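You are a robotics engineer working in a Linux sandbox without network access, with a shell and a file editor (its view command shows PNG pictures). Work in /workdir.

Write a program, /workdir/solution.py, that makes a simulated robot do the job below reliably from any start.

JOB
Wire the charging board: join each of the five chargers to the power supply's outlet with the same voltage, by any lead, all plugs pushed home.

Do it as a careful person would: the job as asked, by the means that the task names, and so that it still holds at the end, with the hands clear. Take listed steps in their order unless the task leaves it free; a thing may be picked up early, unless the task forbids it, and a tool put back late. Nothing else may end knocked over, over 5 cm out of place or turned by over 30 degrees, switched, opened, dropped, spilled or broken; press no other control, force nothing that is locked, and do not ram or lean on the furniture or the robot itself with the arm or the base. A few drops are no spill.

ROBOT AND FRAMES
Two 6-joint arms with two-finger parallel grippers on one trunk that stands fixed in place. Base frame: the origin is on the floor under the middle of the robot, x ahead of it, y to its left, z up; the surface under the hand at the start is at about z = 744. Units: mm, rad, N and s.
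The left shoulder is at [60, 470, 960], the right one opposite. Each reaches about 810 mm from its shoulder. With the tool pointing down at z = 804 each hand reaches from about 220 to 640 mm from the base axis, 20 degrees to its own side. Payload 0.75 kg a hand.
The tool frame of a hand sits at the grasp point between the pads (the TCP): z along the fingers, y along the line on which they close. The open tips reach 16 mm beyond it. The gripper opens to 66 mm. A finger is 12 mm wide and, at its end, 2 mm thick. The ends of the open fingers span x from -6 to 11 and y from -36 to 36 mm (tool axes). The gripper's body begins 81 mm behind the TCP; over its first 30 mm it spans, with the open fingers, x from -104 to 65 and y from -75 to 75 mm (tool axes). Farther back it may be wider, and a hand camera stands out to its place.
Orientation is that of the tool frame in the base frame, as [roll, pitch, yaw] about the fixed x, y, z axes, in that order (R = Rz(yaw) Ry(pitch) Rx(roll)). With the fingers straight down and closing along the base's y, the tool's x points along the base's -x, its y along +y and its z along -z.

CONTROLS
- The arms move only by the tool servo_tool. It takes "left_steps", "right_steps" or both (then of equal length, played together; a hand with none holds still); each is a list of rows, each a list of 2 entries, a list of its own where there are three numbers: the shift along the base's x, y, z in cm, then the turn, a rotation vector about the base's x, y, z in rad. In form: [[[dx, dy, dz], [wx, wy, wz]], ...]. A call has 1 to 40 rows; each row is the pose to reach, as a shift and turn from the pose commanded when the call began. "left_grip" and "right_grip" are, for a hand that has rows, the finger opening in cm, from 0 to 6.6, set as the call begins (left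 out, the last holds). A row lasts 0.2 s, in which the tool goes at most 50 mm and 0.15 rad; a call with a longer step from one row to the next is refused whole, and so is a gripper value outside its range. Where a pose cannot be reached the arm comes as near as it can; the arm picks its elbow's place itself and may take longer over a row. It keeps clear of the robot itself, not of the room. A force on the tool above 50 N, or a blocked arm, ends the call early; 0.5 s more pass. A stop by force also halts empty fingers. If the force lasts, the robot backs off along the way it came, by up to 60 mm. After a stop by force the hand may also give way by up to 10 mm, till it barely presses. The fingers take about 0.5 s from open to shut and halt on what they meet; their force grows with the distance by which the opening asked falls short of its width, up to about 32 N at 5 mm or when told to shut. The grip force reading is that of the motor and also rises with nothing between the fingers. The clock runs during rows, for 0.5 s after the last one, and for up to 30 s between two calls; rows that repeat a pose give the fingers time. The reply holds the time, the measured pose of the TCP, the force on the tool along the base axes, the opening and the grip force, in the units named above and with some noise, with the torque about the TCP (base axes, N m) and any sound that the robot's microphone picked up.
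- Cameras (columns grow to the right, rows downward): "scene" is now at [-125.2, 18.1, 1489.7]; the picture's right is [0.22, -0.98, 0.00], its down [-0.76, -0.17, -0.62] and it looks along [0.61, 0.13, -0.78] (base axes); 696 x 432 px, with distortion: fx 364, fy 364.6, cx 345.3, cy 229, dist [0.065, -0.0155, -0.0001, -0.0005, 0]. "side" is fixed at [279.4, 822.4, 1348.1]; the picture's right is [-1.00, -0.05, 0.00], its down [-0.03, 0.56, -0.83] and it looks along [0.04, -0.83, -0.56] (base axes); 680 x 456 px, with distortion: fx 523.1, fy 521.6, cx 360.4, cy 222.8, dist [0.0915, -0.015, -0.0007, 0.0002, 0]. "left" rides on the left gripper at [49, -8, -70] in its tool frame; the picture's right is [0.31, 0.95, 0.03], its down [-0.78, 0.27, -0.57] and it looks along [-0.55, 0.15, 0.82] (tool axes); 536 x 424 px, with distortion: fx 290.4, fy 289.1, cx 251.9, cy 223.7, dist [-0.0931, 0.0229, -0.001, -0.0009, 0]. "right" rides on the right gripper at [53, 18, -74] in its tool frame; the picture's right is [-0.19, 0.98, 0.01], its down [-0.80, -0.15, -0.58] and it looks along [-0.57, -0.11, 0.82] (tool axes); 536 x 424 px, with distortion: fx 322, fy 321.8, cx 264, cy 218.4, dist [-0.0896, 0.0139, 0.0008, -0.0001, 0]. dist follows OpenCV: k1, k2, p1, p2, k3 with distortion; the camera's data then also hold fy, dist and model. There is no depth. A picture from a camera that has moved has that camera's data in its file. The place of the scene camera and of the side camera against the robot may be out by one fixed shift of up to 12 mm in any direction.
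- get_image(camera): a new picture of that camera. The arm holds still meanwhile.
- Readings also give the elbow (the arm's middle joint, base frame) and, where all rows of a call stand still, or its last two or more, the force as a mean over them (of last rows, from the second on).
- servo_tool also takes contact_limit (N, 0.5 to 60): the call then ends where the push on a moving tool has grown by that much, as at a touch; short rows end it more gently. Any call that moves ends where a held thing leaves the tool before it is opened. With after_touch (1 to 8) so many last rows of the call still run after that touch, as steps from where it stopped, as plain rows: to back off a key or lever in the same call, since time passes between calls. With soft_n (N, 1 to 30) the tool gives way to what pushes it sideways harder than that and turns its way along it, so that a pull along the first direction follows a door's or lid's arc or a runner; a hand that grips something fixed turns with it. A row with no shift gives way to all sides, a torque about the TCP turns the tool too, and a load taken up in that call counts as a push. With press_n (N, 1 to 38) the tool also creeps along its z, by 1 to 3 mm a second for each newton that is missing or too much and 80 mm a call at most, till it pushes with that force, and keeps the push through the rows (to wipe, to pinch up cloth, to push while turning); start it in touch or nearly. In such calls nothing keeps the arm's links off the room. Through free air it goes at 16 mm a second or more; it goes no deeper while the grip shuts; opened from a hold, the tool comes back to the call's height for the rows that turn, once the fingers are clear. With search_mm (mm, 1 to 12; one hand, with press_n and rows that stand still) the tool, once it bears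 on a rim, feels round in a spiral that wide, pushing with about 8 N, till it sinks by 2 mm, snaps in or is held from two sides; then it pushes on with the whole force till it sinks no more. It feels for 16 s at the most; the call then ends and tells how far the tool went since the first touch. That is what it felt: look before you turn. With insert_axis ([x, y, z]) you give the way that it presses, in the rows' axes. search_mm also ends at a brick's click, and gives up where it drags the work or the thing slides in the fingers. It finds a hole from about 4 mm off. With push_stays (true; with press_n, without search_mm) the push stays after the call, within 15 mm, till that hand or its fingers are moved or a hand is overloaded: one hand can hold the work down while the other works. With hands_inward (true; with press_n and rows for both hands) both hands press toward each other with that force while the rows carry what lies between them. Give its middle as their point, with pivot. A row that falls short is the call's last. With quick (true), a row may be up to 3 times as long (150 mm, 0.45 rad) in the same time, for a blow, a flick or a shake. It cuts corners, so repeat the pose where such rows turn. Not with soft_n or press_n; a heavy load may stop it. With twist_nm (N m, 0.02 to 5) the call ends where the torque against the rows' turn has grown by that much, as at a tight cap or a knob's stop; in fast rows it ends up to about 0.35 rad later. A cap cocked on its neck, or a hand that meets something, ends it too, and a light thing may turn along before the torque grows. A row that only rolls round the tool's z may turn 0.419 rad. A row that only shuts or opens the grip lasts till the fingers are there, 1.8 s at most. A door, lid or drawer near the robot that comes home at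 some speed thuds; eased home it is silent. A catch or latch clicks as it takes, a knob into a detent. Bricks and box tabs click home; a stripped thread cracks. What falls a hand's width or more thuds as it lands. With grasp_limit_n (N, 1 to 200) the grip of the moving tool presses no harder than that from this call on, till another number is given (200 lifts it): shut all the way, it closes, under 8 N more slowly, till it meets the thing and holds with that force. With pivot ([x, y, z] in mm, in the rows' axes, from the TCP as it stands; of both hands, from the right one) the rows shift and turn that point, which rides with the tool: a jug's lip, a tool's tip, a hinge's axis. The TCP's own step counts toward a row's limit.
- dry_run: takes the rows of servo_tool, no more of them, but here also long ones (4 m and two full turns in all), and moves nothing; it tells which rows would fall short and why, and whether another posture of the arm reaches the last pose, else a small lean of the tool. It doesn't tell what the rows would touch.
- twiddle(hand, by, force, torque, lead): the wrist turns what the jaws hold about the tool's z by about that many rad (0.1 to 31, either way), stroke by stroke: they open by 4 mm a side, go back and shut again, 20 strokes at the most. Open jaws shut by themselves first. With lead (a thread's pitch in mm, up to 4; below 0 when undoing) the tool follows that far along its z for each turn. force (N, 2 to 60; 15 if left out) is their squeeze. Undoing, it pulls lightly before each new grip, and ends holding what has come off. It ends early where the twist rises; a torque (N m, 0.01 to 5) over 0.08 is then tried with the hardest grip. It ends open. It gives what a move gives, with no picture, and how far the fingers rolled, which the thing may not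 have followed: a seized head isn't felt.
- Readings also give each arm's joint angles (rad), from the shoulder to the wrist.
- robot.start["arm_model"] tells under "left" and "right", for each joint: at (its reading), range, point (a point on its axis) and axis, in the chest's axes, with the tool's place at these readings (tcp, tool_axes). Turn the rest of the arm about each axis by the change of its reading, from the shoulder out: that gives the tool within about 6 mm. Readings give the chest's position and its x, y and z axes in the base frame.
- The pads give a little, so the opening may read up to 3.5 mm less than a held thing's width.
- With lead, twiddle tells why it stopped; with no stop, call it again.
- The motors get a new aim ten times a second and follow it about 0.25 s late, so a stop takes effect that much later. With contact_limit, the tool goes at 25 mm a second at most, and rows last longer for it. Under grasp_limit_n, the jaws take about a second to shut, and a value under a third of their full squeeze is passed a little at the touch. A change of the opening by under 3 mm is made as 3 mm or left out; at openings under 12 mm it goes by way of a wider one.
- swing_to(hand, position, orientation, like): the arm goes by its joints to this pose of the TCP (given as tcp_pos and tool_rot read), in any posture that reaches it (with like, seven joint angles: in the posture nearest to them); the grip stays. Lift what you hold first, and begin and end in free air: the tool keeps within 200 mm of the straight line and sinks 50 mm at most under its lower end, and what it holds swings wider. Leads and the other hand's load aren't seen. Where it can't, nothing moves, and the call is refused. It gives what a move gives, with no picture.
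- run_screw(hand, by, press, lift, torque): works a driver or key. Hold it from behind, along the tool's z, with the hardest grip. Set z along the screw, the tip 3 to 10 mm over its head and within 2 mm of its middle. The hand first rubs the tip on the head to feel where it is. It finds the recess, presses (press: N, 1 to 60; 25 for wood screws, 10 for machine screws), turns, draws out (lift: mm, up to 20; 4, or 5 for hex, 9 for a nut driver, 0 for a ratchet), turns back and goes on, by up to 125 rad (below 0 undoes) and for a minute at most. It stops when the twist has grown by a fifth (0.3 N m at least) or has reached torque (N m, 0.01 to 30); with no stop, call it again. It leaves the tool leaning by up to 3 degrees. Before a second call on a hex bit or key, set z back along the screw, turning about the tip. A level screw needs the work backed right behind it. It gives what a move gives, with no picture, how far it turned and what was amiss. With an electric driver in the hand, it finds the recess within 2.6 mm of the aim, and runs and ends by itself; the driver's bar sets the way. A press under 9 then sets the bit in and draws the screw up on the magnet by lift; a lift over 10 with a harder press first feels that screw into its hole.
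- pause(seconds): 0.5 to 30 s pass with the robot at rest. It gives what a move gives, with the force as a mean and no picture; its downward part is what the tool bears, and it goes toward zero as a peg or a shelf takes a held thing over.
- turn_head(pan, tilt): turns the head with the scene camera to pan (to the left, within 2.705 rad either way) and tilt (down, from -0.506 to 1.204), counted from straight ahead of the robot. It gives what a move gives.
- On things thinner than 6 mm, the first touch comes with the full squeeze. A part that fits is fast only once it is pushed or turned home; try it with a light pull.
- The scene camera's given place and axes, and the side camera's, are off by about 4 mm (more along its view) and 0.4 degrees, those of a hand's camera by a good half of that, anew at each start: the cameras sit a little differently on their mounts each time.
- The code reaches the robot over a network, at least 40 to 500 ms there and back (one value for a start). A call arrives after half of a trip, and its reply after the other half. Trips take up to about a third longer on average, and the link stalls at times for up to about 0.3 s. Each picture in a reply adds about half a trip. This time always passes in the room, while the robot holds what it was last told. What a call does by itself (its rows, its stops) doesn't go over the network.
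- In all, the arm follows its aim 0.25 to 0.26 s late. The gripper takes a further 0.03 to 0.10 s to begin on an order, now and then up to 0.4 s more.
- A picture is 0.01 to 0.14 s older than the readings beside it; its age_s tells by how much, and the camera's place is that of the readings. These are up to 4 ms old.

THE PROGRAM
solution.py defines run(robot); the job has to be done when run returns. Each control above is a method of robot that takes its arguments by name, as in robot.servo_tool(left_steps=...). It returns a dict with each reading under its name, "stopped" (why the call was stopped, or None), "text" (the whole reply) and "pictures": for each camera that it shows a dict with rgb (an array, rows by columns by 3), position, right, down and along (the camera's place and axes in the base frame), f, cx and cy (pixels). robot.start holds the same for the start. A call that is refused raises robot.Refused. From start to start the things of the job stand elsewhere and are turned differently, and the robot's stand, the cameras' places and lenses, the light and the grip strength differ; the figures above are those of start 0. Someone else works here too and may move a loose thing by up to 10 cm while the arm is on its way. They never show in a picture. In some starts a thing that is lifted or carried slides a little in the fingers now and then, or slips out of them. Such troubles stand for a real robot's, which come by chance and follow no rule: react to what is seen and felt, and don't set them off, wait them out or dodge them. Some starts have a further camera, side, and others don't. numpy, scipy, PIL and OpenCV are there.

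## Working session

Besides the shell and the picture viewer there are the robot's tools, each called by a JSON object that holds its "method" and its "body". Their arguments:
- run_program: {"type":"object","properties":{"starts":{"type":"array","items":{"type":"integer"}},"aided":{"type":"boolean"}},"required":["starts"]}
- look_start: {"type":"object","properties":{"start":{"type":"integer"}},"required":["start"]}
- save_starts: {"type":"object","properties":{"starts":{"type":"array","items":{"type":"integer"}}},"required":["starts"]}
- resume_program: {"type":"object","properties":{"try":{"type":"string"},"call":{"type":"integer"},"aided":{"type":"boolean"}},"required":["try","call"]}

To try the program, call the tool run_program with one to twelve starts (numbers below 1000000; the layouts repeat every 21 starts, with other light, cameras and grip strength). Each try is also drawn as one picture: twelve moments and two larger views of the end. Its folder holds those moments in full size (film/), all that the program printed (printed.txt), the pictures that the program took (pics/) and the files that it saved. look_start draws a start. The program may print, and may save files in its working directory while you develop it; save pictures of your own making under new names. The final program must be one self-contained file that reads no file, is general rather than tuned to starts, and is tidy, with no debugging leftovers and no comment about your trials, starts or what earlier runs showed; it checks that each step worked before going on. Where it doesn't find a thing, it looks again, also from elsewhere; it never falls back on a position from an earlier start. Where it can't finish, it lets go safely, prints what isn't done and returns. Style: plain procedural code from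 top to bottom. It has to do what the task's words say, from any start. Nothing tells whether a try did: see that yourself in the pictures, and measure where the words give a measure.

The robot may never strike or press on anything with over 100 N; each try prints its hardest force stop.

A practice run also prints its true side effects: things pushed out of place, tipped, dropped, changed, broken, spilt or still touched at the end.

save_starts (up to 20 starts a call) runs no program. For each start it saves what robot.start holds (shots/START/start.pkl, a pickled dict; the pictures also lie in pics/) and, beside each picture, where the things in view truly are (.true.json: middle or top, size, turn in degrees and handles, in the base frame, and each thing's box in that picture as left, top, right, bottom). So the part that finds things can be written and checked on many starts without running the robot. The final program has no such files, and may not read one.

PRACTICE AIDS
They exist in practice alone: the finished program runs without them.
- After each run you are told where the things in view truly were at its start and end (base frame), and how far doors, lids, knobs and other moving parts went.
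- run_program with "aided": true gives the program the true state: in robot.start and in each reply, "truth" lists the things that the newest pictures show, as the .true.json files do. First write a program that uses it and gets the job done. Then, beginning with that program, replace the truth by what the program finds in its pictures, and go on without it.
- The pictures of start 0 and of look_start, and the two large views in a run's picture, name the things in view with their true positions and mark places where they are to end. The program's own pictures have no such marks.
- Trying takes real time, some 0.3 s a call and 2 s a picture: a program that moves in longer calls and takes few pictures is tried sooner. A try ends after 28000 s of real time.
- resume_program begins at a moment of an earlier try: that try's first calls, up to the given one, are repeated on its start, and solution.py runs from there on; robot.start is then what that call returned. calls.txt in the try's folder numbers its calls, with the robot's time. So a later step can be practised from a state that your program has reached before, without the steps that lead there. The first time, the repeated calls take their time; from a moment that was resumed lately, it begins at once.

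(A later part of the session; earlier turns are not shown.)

```bash
cd /workdir && cat src/p4.py src/devt.py src/dev.py
```

```text
# ---------------------------------------------------------------- choosing poses

# The hand's outline in the tool frame: a finger's two outer edges (y from its inner face), then
# the rail that it runs on and the cameras. PAD is the point of the pads that takes a plug.
FINGER_EDGES = np.vstack([np.linspace([-1.4, 2.5, 16.3], [-20, 22, -30], 9),
                          np.linspace([8.4, 2.5, 16.3], [17, 22, -30], 9),
                          np.linspace([-24, 27, -40], [-29, 29, -73], 5),
                          np.linspace([28, 27, -40], [28, 29, -73], 5)])
HAND_BODY = np.array([[x, y, -73] for x in (-27, 17) for y in (45, 60, 77)]
                     + [[45, 30, -62], [68, 30, -66], [-100, 22, -93], [-113, 22, -115]])
PAD = np.array([3.5, 0, 10.5])
EMPTY = 0.7
LEANS = (0.4, 0.28, 0.55, 0.7)
ROLLS = (0, 0.15, -0.15, 0.3, -0.3, 0.45, -0.45, 0.6, -0.6)


def clearance(job, arm, place, rotation, opening):
    """The least gap from the hand to the board, its plugs, the robot's deck and loose boxes."""
    half = np.vstack([FINGER_EDGES + [0, opening / 2, 0], HAND_BODY])
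    points = place + np.vstack([half, half * [1, -1, 1]]) @ rotation.T
    along, up, out = board_coordinates(job.board, points)
    size = job.board[4]
    gaps = [np.maximum(out, up - size * np.where(abs(along) < 110, 51, 39)),
            np.maximum(out - 15, up + 21 * size),
            (points - arm.shoulder - [110, 0, -122])[:, ::2].max(1)]
    gaps += [np.max([abs(along - socket_row(job.board)[socket]) - 7, up - 7, out - 45], 0)
             for socket in job.seated]
    beside = sample(job.box_distance, plan_pixels(job.plan, points[None] * [1, 1, 0]
                                                  + UP * lying_height(job.board)), 99)[0]
    return min(np.min(gaps), 4 + 0.2 * np.maximum(beside, up - 8).min())


def comfort(job, arm, point, rotation, opening):
    """How well the hand can come down to this point with its pads; -inf where it can't."""
    place = point - rotation @ PAD
    reach = min(ease(arm, place + height * UP, rotation) for height in (0, 60))
    gap = clearance(job, arm, place, rotation, opening) if reach > 0 else 0
    return -np.inf if gap < 1 else 2 * min(reach - 0.25, 0) + 0.1 * min(gap - 5, 0)


def best_approach(job, arm, socket, lean):
    """The merit and the roll of the best way to hold a plug into a socket at this lean."""
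    home = on_board(job.board, socket_row(job.board)[socket], 0, BODY_END * job.board[4])
    job = changed(job, seated=set(job.seated) - {socket})

    def merit(roll):
        rotation = hand_rotation(job.board[3], lean, roll)
        beyond = home + 20 * heading(job.board[3]) - rotation @ PAD
        return (comfort(job, arm, home, rotation, 17) - 0.4 * abs(roll)
                if ease(arm, beyond, rotation) > 0 else -np.inf)

    return max((merit(roll), roll) for roll in ROLLS)


def best_grip(job, plug, socket):
    """The arm and pose that take a plug and bring it to the socket; None if there are none.

    Without a socket any grip will do, since the plug is only to be laid elsewhere.
    """
    best, grip = -np.inf, None
    leans, flips = (LEANS, [0]) if socket is not None else (LEANS + (0.1, -0.1, -0.3), [0, np.pi])
    for arm, lean, flip in itertools.product(job.arms, leans, flips):
        onward = 0 if socket is None else best_approach(job, arm, socket, lean)[0]
        for roll in ROLLS[:5 if socket is not None else None]:
            rotation = hand_rotation(plug.yaw + flip, lean + plug.pitch * np.cos(flip), roll)
            merit = onward - 1.5 * abs(roll) - abs(lean - 0.4) - 0.1 * flip
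            if merit > best:
                merit += comfort(job, arm, plug.place, rotation, 19)
            if merit > best:
                best, grip = merit, SimpleNamespace(arm=arm, lean=lean, flip=flip,
                                                    rotation=rotation, merit=merit)
    return grip


def look_pose(job, arm, target, yaw, slant, distance):
    """A pose that shows the target between the open fingers from above, slanting along and across yaw."""
    best, pose = -np.inf, None
    sight = unit(np.array([8.0, 0, 16]) - arm.mount[0])
    wanted = unit(turn(UP * yaw) @ [*slant, -1])
    for swing, lean, roll in itertools.product(np.arange(-5, 6) * 0.55, (-0.3, -0.1, 0.1, 0.3), ROLLS):
        rotation = hand_rotation(yaw + swing, lean, roll)
        place = target - rotation @ (sight * distance + arm.mount[0])
        merit = -np.linalg.norm(rotation @ sight - wanted) - 0.15 * abs(swing)
        if (merit > best and ease(arm, place, rotation) > 0.03
                and clearance(job, arm, place, rotation, 66) > 8):
            best, pose = merit, (place, rotation)
    return pose


# ---------------------------------------------------------------- looking for plugs

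def travel(robot, job, arm, place, rotation, grip=None):
    """Go to a pose by way of a height that clears the board, with the other hand out of the way."""
    for other in job.arms:
        if other is not arm:
            park(robot, other)
    height = job.board[2] + 85
    rise(robot, arm, height)
    if place[2] < height - 10:
        move(robot, arm, np.r_[place[:2], height], rotation, grip)
        move(robot, arm, place, rotation, step=12)
    else:
        move(robot, arm, place, rotation, grip)


def overview(robot, job):
    """Draw a new plan of the whole table from the head's picture."""
    for arm in job.arms:
        park(robot, arm)
    board, camera = job.board, scene_view(robot)
    camera.place += job.scene_shift
    middle = on_board(board, -40, lying_height(board) - board[2], 140)
    job.plan = plan_view(board, camera, np.ones(camera.rgb.shape[:2]), middle, (210, 460), 2.0)
    job.box_distance = 2 * (ndimage.distance_transform_edt(~job.plan.boxes)
                            - ndimage.distance_transform_edt(job.plan.boxes))
    keep('scene', view=camera, board=board, seated=dict(job.seated))  # dev


def hand_plan(robot, job, arm, pose, middle, half_size, pitch):
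    travel(robot, job, arm, *pose, grip=66)
    view = hand_view(robot, arm)
    DEV.views.append(view)  # dev
    return plan_view(job.board, view, finger_mask(view), middle, (half_size,) * 2, pitch)


def sweep_table(robot, job, leads):
    """Look for plugs with the hand cameras, all over the table."""
    plugs, board = [], job.board
    for along, out in itertools.product((230, 70, -90, -270), (80, 210)):
        target = on_board(board, along, lying_height(board) - board[2], out)
        arm = job.arms[int(target[1] < 0)]
        pose = look_pose(job, arm, target, board[3], (0.3, 0), 270)
        plan = pose and hand_plan(robot, job, arm, pose, target, 150, 1.0)
        if plan:
            plugs += [plug for lead in leads for plug in spot_plugs(plan, lead)[:2]
                      if fit_plug(board, [plan], plug).score > 0.4]
    return plugs


def close_look(robot, job, arm, plug):
    """Measure a plug from two sides. Returns it, or None where there is none, and the views."""
    plans = []
    DEV.views = []  # dev
    for slant in (0.25, -0.25):
        pose = look_pose(job, arm, plug.place - 32 * heading(plug.yaw), plug.yaw, (0.3, slant), 185)
        plans.append(pose and hand_plan(robot, job, arm, pose, plug.place, 100, 0.5))
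    plans = [plan for plan in plans if plan]
    near = [next((other for other in spot_plugs(plan, plug.lead)
                  if np.linalg.norm(other.place - plug.place) < 45), plug) for plan in plans]
    fits = [fit_plug(job.board, plans, other) for other in near]
    best = max(fits, key=lambda fit: fit.score, default=None)
    keep('look', views=DEV.views, plug=plug, board=job.board, fit=best)  # dev
    if best: note('fit', best.score, 'moved', best.place - plug.place, 'dyaw', wrapped(best.yaw - plug.yaw), 'pitch', best.pitch)  # dev
    return best if best and best.score > 0.35 else None, plans


# ---------------------------------------------------------------- handling a plug

def choose_hold(job, plans, plug, socket):
    """Where and how to take a lead: by its plug for the socket, else so as to lay it out anew."""
    holds = trace_lead(job.board, plans, plug)
    for hold in holds:
        hold.room = finger_room(plans, hold)
        hold.merit = (0.4 * min(*hold.room, 7) - 0.015 * abs(hold.behind - 1)
                      - 2 * sum(np.linalg.norm(hold.place - place) < 7 for place in job.fumbles))
    holds.sort(key=lambda hold: -hold.merit)
    for hold in holds:
        if hold.half > CABLE_HALF and hold.merit > 0.9 and abs(plug.pitch) < 0.3:
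            hold.grip, hold.direct = best_grip(job, hold, socket), True
            if hold.grip:
                return hold
    for hold in holds:
        hold.grip, hold.direct = best_grip(job, hold, None), False
    return max((hold for hold in holds if hold.grip), key=lambda hold: hold.merit + hold.grip.merit,
               default=None)


def holding(arm, hold):
    return max(2 * hold.half - 4.5, EMPTY) < arm.opening < 2 * hold.half + 0.7


def let_go(robot, arm, opening):
    """Open the fingers a little and draw them out lengthwise."""
    set_grip(robot, arm, opening)
    place, rotation = true_pose(arm)
    move(robot, arm, place - 45 * rotation[:, 2], rotation, step=10)


def take_hold(robot, job, plug, hold):
    """Close the fingers on a hold and note in it how the plug sits. Lets go of anything else."""
    arm, rotation = hold.grip.arm, hold.grip.rotation
    gaps = np.clip(hold.room - 3, 2.5, 4.5)
    middle = hold.place + (gaps[1] - gaps[0]) / 2 * heading(hold.yaw + np.pi / 2)
    opening = max(2 * hold.half + gaps.sum(), 12)
    upward = unit(UP - rotation[2, 1] * rotation[:, 1])
    travel(robot, job, arm, middle + 95 * upward - rotation @ PAD, rotation, opening)
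    for height, tries, step in ((24, 1, 12), (16, 5, 4), (-1, 1, 4)):
        settle(robot, arm, middle + height * upward, rotation, PAD, 0.3 * gaps.min(), tries, step=step)
    place, facing = true_pose(arm)  # dev
    note('down', facing.T @ (middle - place) - PAD, arm.force); keep('down', view=hand_view(robot, arm), hold=hold)  # dev
    set_grip(robot, arm, 0)
    place, facing = true_pose(arm)
    # Fingertips that read close to the table are on it, whatever the readings say.
    hover = (place + FINGER[1:3] @ facing.T)[:, 2].min() - table_height(job.board)
    hold.centre = facing.T @ (plug.place + 0.7 * hover * (hover < 3) * UP - place) * [1, 0, 1]
    hold.axis = unit(facing.T @ (heading(plug.yaw) + np.tan(plug.pitch) * UP) * [1, 0, 1])
    hold.tip = hold.centre + PIN_END * job.board[4] * hold.axis
    note('closed', arm.opening, hold.centre, 'hover', hover, 'lateral', (facing.T @ (middle - place))[1])  # dev
    if holding(arm, hold):
        return True
    let_go(robot, arm, opening)
    return False


def lift(robot, job, hold):
    """Draw the held lead back from under whatever lies on it, and up; tells whether it came."""
    arm, rotation = hold.grip.arm, hold.grip.rotation
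    place = true_pose(arm)[0]
    upward = unit(UP - rotation[2, 1] * rotation[:, 1])
    back = (10 if hold.direct else 30) * heading(hold.yaw)
    if clearance(job, arm, place + 8 * upward - back, rotation, arm.opening) < 2:
        back = 0
    return all(carry(robot, arm, place + height * upward - back, rotation) for height in (8, 60))


def carry_over(robot, job, arm, place, rotation):
    """Take a held lead to a pose by way of a height that clears the board."""
    height = job.board[2] + 70
    here, facing = true_pose(arm)
    return (carry(robot, arm, np.r_[here[:2], height], facing)
            and carry(robot, arm, np.r_[place[:2], height], rotation)
            and carry(robot, arm, place, rotation))


def free_spot(job, plug, hold, socket):
    """The hand's pose for laying a plug on bare table from where it can be taken to its socket."""
    board, plan, arm = job.board, job.plan, hold.grip.arm
    others = np.max([image for lead, image in plan.maps.items() if lead != plug.lead], 0)
    space = plan.pitch * ndimage.distance_transform_edt((others < 0.18) & on_table(board, plan.points))
    along, out = (v.ravel() for v in grid((-290, 280, 15.0), (55, 240, 15.0)))
    places = on_board(board, along, lying_height(board) - board[2], out)
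    moved = np.linalg.norm(places - plug.place, axis=1)
    merit = -abs(moved - 50) / 120
    for seat in (seat for seat, lead in job.seated.items() if lead == plug.lead):
        merit -= np.maximum(np.hypot(along - socket_row(board)[seat], out - 40) - 330, 0) / 15
    options = []
    for swing in (0, 0.5, -0.5, 1.0, -1.0, 1.6, -1.6):
        line = places[:, None] + np.outer([-25, -10, 5, 20], heading(plug.yaw + swing))
        bare = np.minimum(sample(space, plan_pixels(plan, line)).min(1), 28) / 12
        options += zip(merit + bare - 0.5 * abs(swing), itertools.repeat(swing), places)
    for purpose, least in ((socket, -0.35), (socket, -0.8), (None, -0.7)):
        for _, swing, place in sorted(options, key=lambda option: -option[0])[:1500]:
            point = place + turn(UP * swing) @ (hold.place - plug.place) * [1, 1, 0]
            rotation = hand_rotation(hold.yaw + swing + hold.grip.flip, hold.grip.lean)
            if comfort(job, arm, point, rotation, 24) > -0.4:
                grip = best_grip(job, changed(plug, place=place, yaw=plug.yaw + swing, pitch=0), purpose)
                if grip and grip.merit > least:
                    note('lay at', np.array(board_coordinates(board, place)), swing)  # dev
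                    return point - rotation @ PAD, rotation
    return None


def lay_down(robot, job, plug, hold, socket, free):
    """Lay the held lead on a better spot; where it is not free to go, back where it was."""
    arm = hold.grip.arm
    spots = [free_spot(job, plug, hold, socket)] if free else []
    for place, rotation in filter(None, spots + [(hold.place - hold.grip.rotation @ PAD, hold.grip.rotation)]):
        if carry_over(robot, job, arm, place + 20 * UP, rotation) if free else False:
            break
    move(robot, arm, place + 2 * UP, rotation, step=4)
    let_go(robot, arm, max(arm.opening + 10, 20))


def push_home(robot, job, hold, rotation, forces):
    """Push the held plug straight ahead, harder and harder; tells whether it snapped home."""
    arm, inward = hold.grip.arm, heading(job.board[3])

    def tip():
        place, facing = true_pose(arm)
        return np.array(board_coordinates(job.board, place + facing @ hold.tip))

    line, snapped = tip()[:2], False
    for force in forces:
        place = on_board(job.board, *line, min(tip()[2], 0) - 1) - rotation @ hold.tip
        reply = press(robot, arm, place, rotation, force * inward)
        note('push', force, tip() - [min(socket_row(job.board), key=lambda a: abs(a - line[0])), 0, 0], arm.opening, arm.force)  # dev
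        depth, astray = -tip()[2], np.linalg.norm(tip()[:2] - line)
        snapped = "snap" in reply["text"] and depth > 4
        if snapped or arm.stopped or astray > 5 or depth > 16 or (force >= 16 and depth < 1.5):
            break
        if force <= 8 and depth > 1.5:
            line = tip()[:2]
    press(robot, arm, *true_pose(arm), 3 * inward)
    return snapped


def plug_in(robot, job, hold, socket):
    """Bring the held plug to a socket and push it home; tells whether that worked."""
    arm, board, inward = hold.grip.arm, job.board, heading(job.board[3])
    rotation = hand_rotation(board[3], np.arcsin(hold.axis[2]),
                             best_approach(job, arm, socket, hold.grip.lean)[1])
    for up in (0.3, 2.5, -2.5):
        mouth = on_board(board, socket_row(board)[socket], up)
        if not (carry_over(robot, job, arm, mouth - 17 * inward - rotation @ hold.tip, rotation)
                and holding(arm, hold)):
            break
        for out, tries in ((12, 1), (7, 1), (3, 3)):
            settle(robot, arm, mouth - out * inward, rotation, hold.tip, 1.3, tries, step=3)
        note('front', where(job, arm, hold.tip) - [socket_row(board)[socket], 0, 0], arm.opening, arm.force); keep('front', view=hand_view(robot, arm), hold=hold)  # dev
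        if push_home(robot, job, hold, rotation, range(4, 41, 4)):
            let_go(robot, arm, 17 * board[4])
            return True
        keep('failed', view=hand_view(robot, arm), hold=hold); note('FAILED')  # dev
        move(robot, arm, true_pose(arm)[0] - 25 * inward, rotation, step=4)
    return False


def check_seat(robot, job, socket):
    """Look at a plug in its socket and, in doubt, push it again; tells whether it is there."""
    board, along = job.board, socket_row(job.board)[socket]
    _, arm, lean, roll = max(((merit - abs(lean - 0.4), arm, lean, roll)
                              for arm, lean in itertools.product(job.arms, LEANS)
                              for merit, roll in [best_approach(job, arm, socket, lean)]),
                             key=lambda way: way[0])
    pose, gap = look_pose(job, arm, on_board(board, along, 0, 10), board[3], (0.55, 0), 175), None
    if pose:
        travel(robot, job, arm, *pose, grip=66)
        view = hand_view(robot, arm)
        keep('check', view=view, socket=socket, lead=job.seated[socket], board=board)  # dev
        gap = seat_gap(board, view, socket, job.seated[socket])
    if gap is not None and gap < 1.75:
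        return True
    plug = SimpleNamespace(place=on_board(board, along, 0, BODY_END * board[4] + (gap or 0)),
                           yaw=board[3], pitch=0.0)
    hold = changed(plug, place=plug.place - 2 * heading(board[3]), half=PLUG_HALF * board[4],
                   room=np.full(2, 12), grip=SimpleNamespace(arm=arm, rotation=hand_rotation(board[3], lean, roll)))
    if not take_hold(robot, job, plug, hold):
        return False
    push_home(robot, job, hold, hold.grip.rotation, (12, 20, 28, 34))
    let_go(robot, arm, 17 * board[4])
    return True


# ---------------------------------------------------------------- the job

def next_socket(job, lead):
    """The socket that this lead's next plug goes to: a charger first, then its outlet."""
    for charger, outlet in job.pairs:
        ends = job.seated.get(charger), job.seated.get(outlet)
        if lead in ends:
            return None if all(ends) else outlet if ends[0] else charger
    return next(charger for charger, outlet in job.pairs
                if charger not in job.seated and outlet not in job.seated)


def choose_plug(job, plugs):
    """The plug to go for next, and how often there was no luck at that spot."""
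    best, choice = -np.inf, (None, 1)
    row = socket_row(job.board)
    for plug in plugs:
        along, _, out = board_coordinates(job.board, plug.place)
        seats = [row[seat] for seat, lead in job.seated.items() if lead == plug.lead]
        if any(not 55 < np.hypot(along - seat, out) < 500 for seat in seats):
            continue
        misses = sum(other.lead == plug.lead and np.linalg.norm(other.place - plug.place) < 20
                     for other in job.misses)
        rival = max(other.score for other in plugs if other.lead == plug.lead)
        merit = (4 * min(plug.score / rival, 0.75) + 2 * min(plug.score, 0.5) + 1.0 * len(seats)
                 - 1.5 * misses - out / 250 - abs(along - row[next_socket(job, plug.lead)]) / 400
                 - ramp(-along, 360, 420))
        if merit > best:
            best, choice = merit, (plug, misses)
    return choice


def handle_plug(robot, job, spotted):
    """Plug in a spotted plug, or at least lay it out better; tells whether either was done."""
    socket = next_socket(job, spotted.lead)
    note('---- PLUG', spotted.lead, 'to', socket, np.array(board_coordinates(job.board, spotted.place)), 'yaw', wrapped(spotted.yaw), 'score', spotted.score)  # dev
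    grip = best_grip(job, spotted, socket)
    plug, plans = close_look(robot, job, grip.arm if grip else job.arms[int(spotted.place[1] < 0)], spotted)
    hold = plug and choose_hold(job, plans, plug, socket)
    if not hold:
        return False
    note('hold', hold.grip.arm.name, 'direct', hold.direct, 'behind', hold.behind, 'room', hold.room, 'lean', hold.grip.lean, 'roll', np.arcsin(hold.grip.rotation[2, 1]), 'flip', hold.grip.flip, 'merit', hold.grip.merit)  # dev
    arm = hold.grip.arm
    if not take_hold(robot, job, plug, hold):
        job.fumbles.append(hold.place)
        return False
    free = lift(robot, job, hold)
    keep('held', view=hand_view(robot, arm), hold=hold)  # dev
    if free and hold.direct and hold.centre[2] < FINGERTIP[2] and plug_in(robot, job, hold, socket):
        job.seated[socket] = plug.lead
        note('SEATED', socket)  # dev
    elif arm.opening > EMPTY:
        lay_down(robot, job, plug, hold, socket, free)
    return free


def wire_board(robot, job):
    job.pairs.sort(key=lambda pair: abs(SOCKET_IN_BOX[pair[1]]))
    spotted = spot_board(scene_view(robot), job.board[2])
    job.scene_shift = np.zeros(3) if spotted is None else job.board[:3] - spotted[:3]
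    note('board', job.board[:5], 'shift', job.scene_shift, [len(v.marks) for v in job.views]); keep('cal', job=slim(job))  # dev
    for _ in range(30):
        if len(job.seated) == len(BOX_OF_SOCKET):
            job.seated = {socket: lead for socket, lead in sorted(job.seated.items())
                          if check_seat(robot, job, socket)}
        leads = [lead for lead in LEADS if next_socket(job, lead) is not None]
        if not leads:
            break
        overview(robot, job)
        plugs = [plug for lead in leads for plug in spot_plugs(job.plan, lead)[:4]]
        plug, misses = choose_plug(job, plugs)
        if misses:
            note('sweep')  # dev
            plug, _ = choose_plug(job, plugs + sweep_table(robot, job, leads))
        if plug and not handle_plug(robot, job, plug):
            job.misses.append(plug)
    overview(robot, job)


def run(robot):
    job = SimpleNamespace(arms=[new_arm(robot, "left", 1), new_arm(robot, "right", -1)],
                          pairs=[], seated={}, misses=[], fumbles=[])
    for arm in job.arms:
        park(robot, arm)
    job.first_board = find_board(robot)
    if job.first_board is None or not measure_board(robot, job):
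        print("Not done: the board and its labels could not be made out; nothing is wired.")
        return
    wire_board(robot, job)
    print(sorted(job.seated.items()))
def truth_plugs():
    T = DEV.truth if isinstance(DEV.truth, list) else DEV.truth['things']
    out = {}
    for t in T:
        if t['name'].endswith('lead'):
            c = t['name'].split()[0]; K = np.array(t['corners'])
            for p in T:
                if p['name'] == c + ' barrel plug':
                    m = np.array(p['centre']); k = K[np.linalg.norm(K - m, axis=1).argmin()]
                    out.setdefault(c, []).append((m, unit(m - k)))
    for c in out: out[c].sort(key=lambda v: -v[0][1])
    return out
def shot(robot, arm, tag):
    v = hand_view(robot, arm); keep(tag, view=v); return v
def where(job, arm, point):
    p, R = true_pose(arm); d = p + R @ point - job.board[:3]
    return np.array([d @ heading(job.board[3] + np.pi / 2), d[2], -d @ heading(job.board[3])])

# ---- development only
import pickle, time, base64, zlib, traceback
np.set_printoptions(precision=2, suppress=True, linewidth=220)
DEV = SimpleNamespace(moves=[], views=[], n=0, log=[], truth=None, clock=0, out=[])
def note(*a):
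    DEV.out.append(f'[{DEV.n} {DEV.clock:.0f}s] ' + ' '.join(f'{x:.2f}' if isinstance(x, (float, np.floating)) else str(x) for x in a))
def keep(tag, **k):
    DEV.log.append((DEV.n, tag, zlib.compress(pickle.dumps(dict(k, truth=DEV.truth)), 1)))
def slim(job):
    return changed(job, views=[])
class Proxy:
    def __init__(s, r): s.r = r; s.start = r.start; s.Refused = r.Refused; DEV.truth = r.start.get('truth')
    def __getattr__(s, k):
        def f(**a):
            DEV.n += 1
            r = getattr(s.r, k)(**a)
            DEV.truth = r.get('truth', DEV.truth); DEV.clock = r.get('clock', DEV.clock); DEV.reply = r
            if k == 'servo_tool':
                h = 'left' if 'left_steps' in a else 'right'
                DEV.moves.append(dict(n=DEV.n, h=h, rows=np.array(a[h + '_steps']), opts=[o for o in a if not o.endswith('steps')], stopped=r['stopped'], **{o[len(h) + 1:]: v for o, v in r.items() if o.startswith(h + '_')}))
            if k != 'get_image':
                extra = [l[:95] for l in r['text'].split('head pan, tilt')[-1].split('\n')[1:] if not l.startswith('stops so far') and 'as much as was asked' not in l]
                extra += [l for l in r['text'].split('\n') if 'first touch' in l]
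                if extra: note('REPLY', k, extra)
            return r
        return f
_run = run
def run(robot):
    t = time.process_time()
    try: _run(Proxy(robot))
    except Exception as e:
        if str(e) != "done": note(traceback.format_exc()); print(traceback.format_exc())
    keep('moves', moves=DEV.moves, start={k: v for k, v in robot.start.items() if k not in ('pictures', 'truth')})
    note('cpu', time.process_time() - t)
    pickle.dump(DEV.log, open('log.pkl', 'wb')); open('notes.txt', 'w').write('\n'.join(DEV.out) + '\n')
```

```bash
cd /workdir && cat src/p3.py
```

```text
# ---------------------------------------------------------------- the leads

# The leads are told apart by colour: three by their tint against the table, two by brightness.
TINTS = {"red": [0.5, -0.22, -0.28], "yellow": [0.42, 0.24, -0.66], "blue": [-0.36, -0.03, 0.39]}
LEADS = list(TINTS) + ["white", "black"]

# A plug at size 1, x toward the pin: the corners of its rounded body, and the sleeve behind it.
PLUG_HALF, CABLE_HALF, BODY_END, PIN_END = 5.5, 2.4, 12.0, 22.0
BODY = np.array([np.multiply(signs, corner) for signs in itertools.product((-1, 1), repeat=3)
                 for corner in ([12, 4.3, 4.3], [10.8, 5.5, 4.3], [10.8, 4.3, 5.5])])
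SLEEVE = np.array([[x, radius * np.cos(angle), radius * np.sin(angle)]
                   for x, radius in ((-12, 4.2), (-22, 3.0)) for angle in np.arange(12) * np.pi / 6])


def table_height(board):
    return board[2] - SOCKET_HEIGHT * board[4]


def lying_height(board):
    return table_height(board) + PLUG_HALF * board[4]


def on_table(board, points):
    """Whether points lie over the part of the table in front of the board."""
    along, _, out = board_coordinates(board, points)
    return (along < 318) & (out > 17) & (out < 278)


def ramp(values, low, high):
    return np.clip((values - low) / (high - low), 0, 1)


def disc(width):
    return cv2.getStructuringElement(cv2.MORPH_ELLIPSE, (int(width / 2) * 2 + 1,) * 2)


def plan_view(board, camera, visible, middle, half_size, pitch):
    """The picture redrawn from above at the height of middle, as one map for each lead's colour."""
    x, y = grid(*[(m - half, m + half, pitch) for m, half in zip(middle, half_size)])
    points = np.stack([x, y, x * 0 + middle[2]], -1)
    pixels = project(camera, points)
    seen = sample(visible, pixels) > 0.99
    table = seen & on_table(board, points)
    if table.sum() < 100:
        return None
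    tint = np.log(sample(cv2.GaussianBlur(camera.rgb, (0, 0), 0.6), pixels) + 6)
    light = tint.mean(2)
    tint -= light[..., None]
    tint -= np.median(tint[table], 0)
    light -= np.median(light[table])
    strength = np.linalg.norm(tint, axis=2) + 1e-6
    bare = np.where(table & (strength < 0.1) & (light > -0.7), light, 0)
    shade = cv2.medianBlur(np.uint8(255 * ramp(bare, -1, 1)), int(25 / pitch) * 2 + 1)
    light -= shade / 127.5 - 1
    maps = {name: ramp(tint @ usual / np.dot(usual, usual), 0.08, 1)
            * ramp(tint @ unit(usual) / strength, 0.86, 0.95) for name, usual in TINTS.items()}
    warmth = (np.clip(tint[..., 0] - tint[..., 2], -0.01, 0.07)
              * ramp(cv2.dilate(strength, disc(9)), 0.18, 0.1))
    maps["white"] = ramp(light + 3 * warmth, 0.04, 0.5) * ramp(strength, 0.18, 0.1)
    maps["black"] = ramp(-light, 0.25, 1.1) * ramp(strength, 0.3, 0.18)
    maps = {name: np.float32(image * seen) for name, image in maps.items()}
    bulks = {name: cv2.morphologyEx(cv2.morphologyEx(image, cv2.MORPH_CLOSE, disc(gap / pitch)),
                                    cv2.MORPH_OPEN, disc(32 / pitch))
             for (name, image), gap in zip(maps.items(), (22, 22, 1, 1, 1))}
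    boxes = table & (bulks["red"] + bulks["yellow"] > 0.5)
    thin = {name: (table & ~boxes) * np.maximum(image - cv2.dilate(bulks[name], disc(8 / pitch)), 0)
            for name, image in maps.items()}
    return SimpleNamespace(eye=camera.place, points=points, pitch=pitch, seen=seen, maps=maps,
                           colours=np.float32(np.dstack([light, 3 * tint[..., ::2]])), thin=thin, boxes=boxes)


def plan_pixels(plan, points):
    """Where a plan view shows these points."""
    corner, sight = plan.points[0, 0], points - plan.eye
    level = plan.eye + sight * (corner[2] - plan.eye[2]) / sight[..., 2:]
    return (level - corner)[..., 1::-1] / plan.pitch


def spot_plugs(plan, lead):
    """Places and headings of the thick ends in a lead's map, the likeliest first."""
    stride = round(2 / plan.pitch)
    image = cv2.blur(plan.thin[lead], (stride, stride))[::stride, ::stride]
    x, y = grid(*[(-36, 37, 2.0)] * 2)
    yaws, scores = np.arange(36) * np.pi / 18, []
    for yaw in yaws:
        ahead, aside = x * np.cos(yaw) + y * np.sin(yaw), y * np.cos(yaw) - x * np.sin(yaw)

        def zone(middle, length, side, width):
            inside = (ramp(abs(ahead - middle), length / 2 + 1, length / 2 - 1)
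                      * ramp(abs(abs(aside) - side), width / 2 + 1, width / 2 - 1))
            return inside / inside.sum()

        pattern = (zone(0, 22, 0, 12) + 0.4 * zone(-23, 18, 0, 6) - 0.7 * zone(26, 16, 0, 16)
                   - 0.9 * zone(0, 44, 14.5, 7))
        scores.append(cv2.filter2D(image, -1, pattern, borderType=cv2.BORDER_CONSTANT))
    score, best = np.max(scores, 0), np.argmax(scores, 0)
    tops = np.argwhere((score == ndimage.maximum_filter(score, 21)) & (score > 0.15))
    return sorted((SimpleNamespace(lead=lead, place=plan.points[i * stride, j * stride], pitch=0.0,
                                   yaw=yaws[best[i, j]], score=score[i, j]) for i, j in tops),
                  key=lambda plug: -plug.score)


def plug_points(board, pose, points):
    """Points of a plug whose pose is x, y, z, yaw, pitch and roll."""
    rotation = turn(UP * pose[3]) @ turn([0, -pose[4], 0]) @ turn([pose[5], 0, 0])
    return pose[:3] + board[4] * points @ rotation.T


def edge_steps(plan, image, points, count, width):
    """By how much a map falls off across the outline of a convex thing, all round it."""
    hull = cv2.convexHull(np.float32(plan_pixels(plan, points)))[:, 0]
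    sides = np.roll(hull, -1, 0) - hull
    lengths = np.hypot(*sides.T) + 1e-6
    ends = np.cumsum(lengths)
    way = (np.arange(count) + 0.5) / count * ends[-1]
    k = np.searchsorted(ends, way)
    tangents = sides[k] / lengths[k, None]
    outline = hull[k] + sides[k] - tangents * (ends[k] - way)[:, None]
    outward = tangents[:, ::-1] * [1, -1] * width / plan.pitch
    inside, outside = sample(image, np.array([outline - outward, outline + outward]))
    return inside - outside


def outline_match(board, plans, lead, pose, width, any_edge=True):
    """How well the views show a plug's outline: as an edge of its lead's map, or as any edge."""
    matches = []
    for plan, (part, count) in itertools.product(plans, ((BODY, 90), (SLEEVE, 40))):
        points = plug_points(board, pose, part)
        match = edge_steps(plan, plan.maps[lead], points, count, width)
        if any_edge:
            step = np.linalg.norm(edge_steps(plan, plan.colours, points, count, width), axis=1)
            match = step / (step + 0.15) + 0.1 * match
        matches.append(match)
    return np.concatenate(matches).mean()


def plug_score(board, plans, lead, pose):
    """How far the views bear out a plug of this colour in this pose, from 0 to about 1."""
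    core = plug_points(board, pose, BODY * np.linspace(0.1, 0.7, 4)[:, None, None])
    filled = np.mean([sample(plan.maps[lead], plan_pixels(plan, core)) > 0.25 for plan in plans])
    return filled * outline_match(board, plans, lead, pose, 1.0)


def fit_plug(board, plans, plug):
    """Fit a plug's outline to close views."""
    flat = np.r_[plug.place[:2], lying_height(board), plug.yaw, 0, 0]

    def oddness(pose):
        return np.log1p(np.sum(((pose - flat)[[2, 4, 5]] / [2, 0.04, 0.1]) ** 2))

    pose = flat
    for width, fine in ((3.0, False), (1.5, False), (1.0, True), (0.6, True)):
        pose, _ = climb(
            lambda v: 100 * outline_match(board, plans, plug.lead, v, width, fine) - oddness(v),
            pose, width * np.array([0.8, 0.8, 0.8, 0.05, 0.04 * fine, 0.08 * fine]))
    return changed(plug, place=pose[:3], yaw=pose[3], pitch=pose[4], roll=pose[5],
                   score=plug_score(board, plans, plug.lead, pose))


def trace_lead(board, plans, plug):
    """Places on the plug's body and on the cable behind it where the fingers might take hold."""
    axis = heading(plug.yaw) * np.cos(plug.pitch) + UP * np.sin(plug.pitch)
    holds = [changed(plug, place=plug.place - behind * axis, behind=behind, half=PLUG_HALF * board[4])
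             for behind in (1, 3.5, -1.5, 6)]
    place, yaw = plug.place - PIN_END * board[4] * axis, plug.yaw
    for behind in range(30, 130, 8):
        bends = np.linspace(-0.6, 0.6, 25)
        rays = place - np.array([np.outer(np.arange(4, 18), heading(yaw + bend)) for bend in bends])
        cover = np.mean([sample(cv2.GaussianBlur(plan.maps[plug.lead], (0, 0), 3),
                                plan_pixels(plan, rays)).mean(1) for plan in plans], 0)
        best = (cover * np.cos(bends / 2)).argmax()
        if cover[best] < 0.1:
            break
        place, yaw = rays[best, 4], yaw + bends[best]
        if cover[best] > 0.3:
            holds.append(changed(plug, place=np.r_[place[:2], lying_height(board)], yaw=yaw, pitch=0.0,
                                 behind=behind, half=CABLE_HALF))
    return holds


def finger_room(plans, hold):
    """The free width to the right and to the left of a hold."""
    span = 7.5 if hold.half > CABLE_HALF else 18
    aside, ahead = grid((0, 12, 0.5), (-span, span, 1.0))
    room = []
    for side in (-1, 1):
        points = (hold.place + ahead[..., None] * heading(hold.yaw)
                  + side * (hold.half + aside[..., None]) * heading(hold.yaw + np.pi / 2))
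        pixels = [plan_pixels(plan, points) for plan in plans]
        taken = np.all([sample(plan.seen, at) < 0.5 for plan, at in zip(plans, pixels)], 0)
        for lead in LEADS:
            shown = np.array([sample(plan.maps[lead], at) for plan, at in zip(plans, pixels)])
            # A shadow looks like the black lead, but not from both sides.
            there = shown.min(0) > 0.55 if lead == "black" else shown.max(0) > 0.4
            taken |= there & ((lead != hold.lead) | (aside > 5))
        room.append(aside[taken.sum(1) > 1, 0].min(initial=12))
    return np.array(room)


def seat_gap(board, view, socket, lead):
    """How far a picture shows the plug in a socket off the face; None where it shows no plug."""
    row = socket_row(board)
    labels = [(on_board(board, row[k], LABEL_RISE * board[4]), find_label(view, board, k))
              for k in np.flatnonzero(abs(row - row[socket]) < 85)]
    shifts = [wanted - found for wanted, found in labels if found is not None]
    view = changed(view, place=view.place + (np.mean(shifts, 0) if shifts else 0))
    plan = plan_view(board, view, finger_mask(view), on_board(board, row[socket], 0, 30), (70, 70), 0.5)
    if plan is None:
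        return None
    poses = {(aside, gap): np.r_[on_board(board, row[socket] + aside, 0, BODY_END * board[4] + gap),
                                 board[3], 0, 0]
             for aside in np.arange(-2, 2.1, 0.5) for gap in np.arange(-3, 10, 0.5)}
    best = max(poses, key=lambda key: outline_match(board, [plan], lead, poses[key], 0.7))
    note('seat', socket, lead, len(shifts), np.mean(shifts, 0) if shifts else 0, np.array(best), outline_match(board, [plan], lead, poses[best], 1))  # dev
    return best[1] if outline_match(board, [plan], lead, poses[best], 1.0) > 0.55 else None
```

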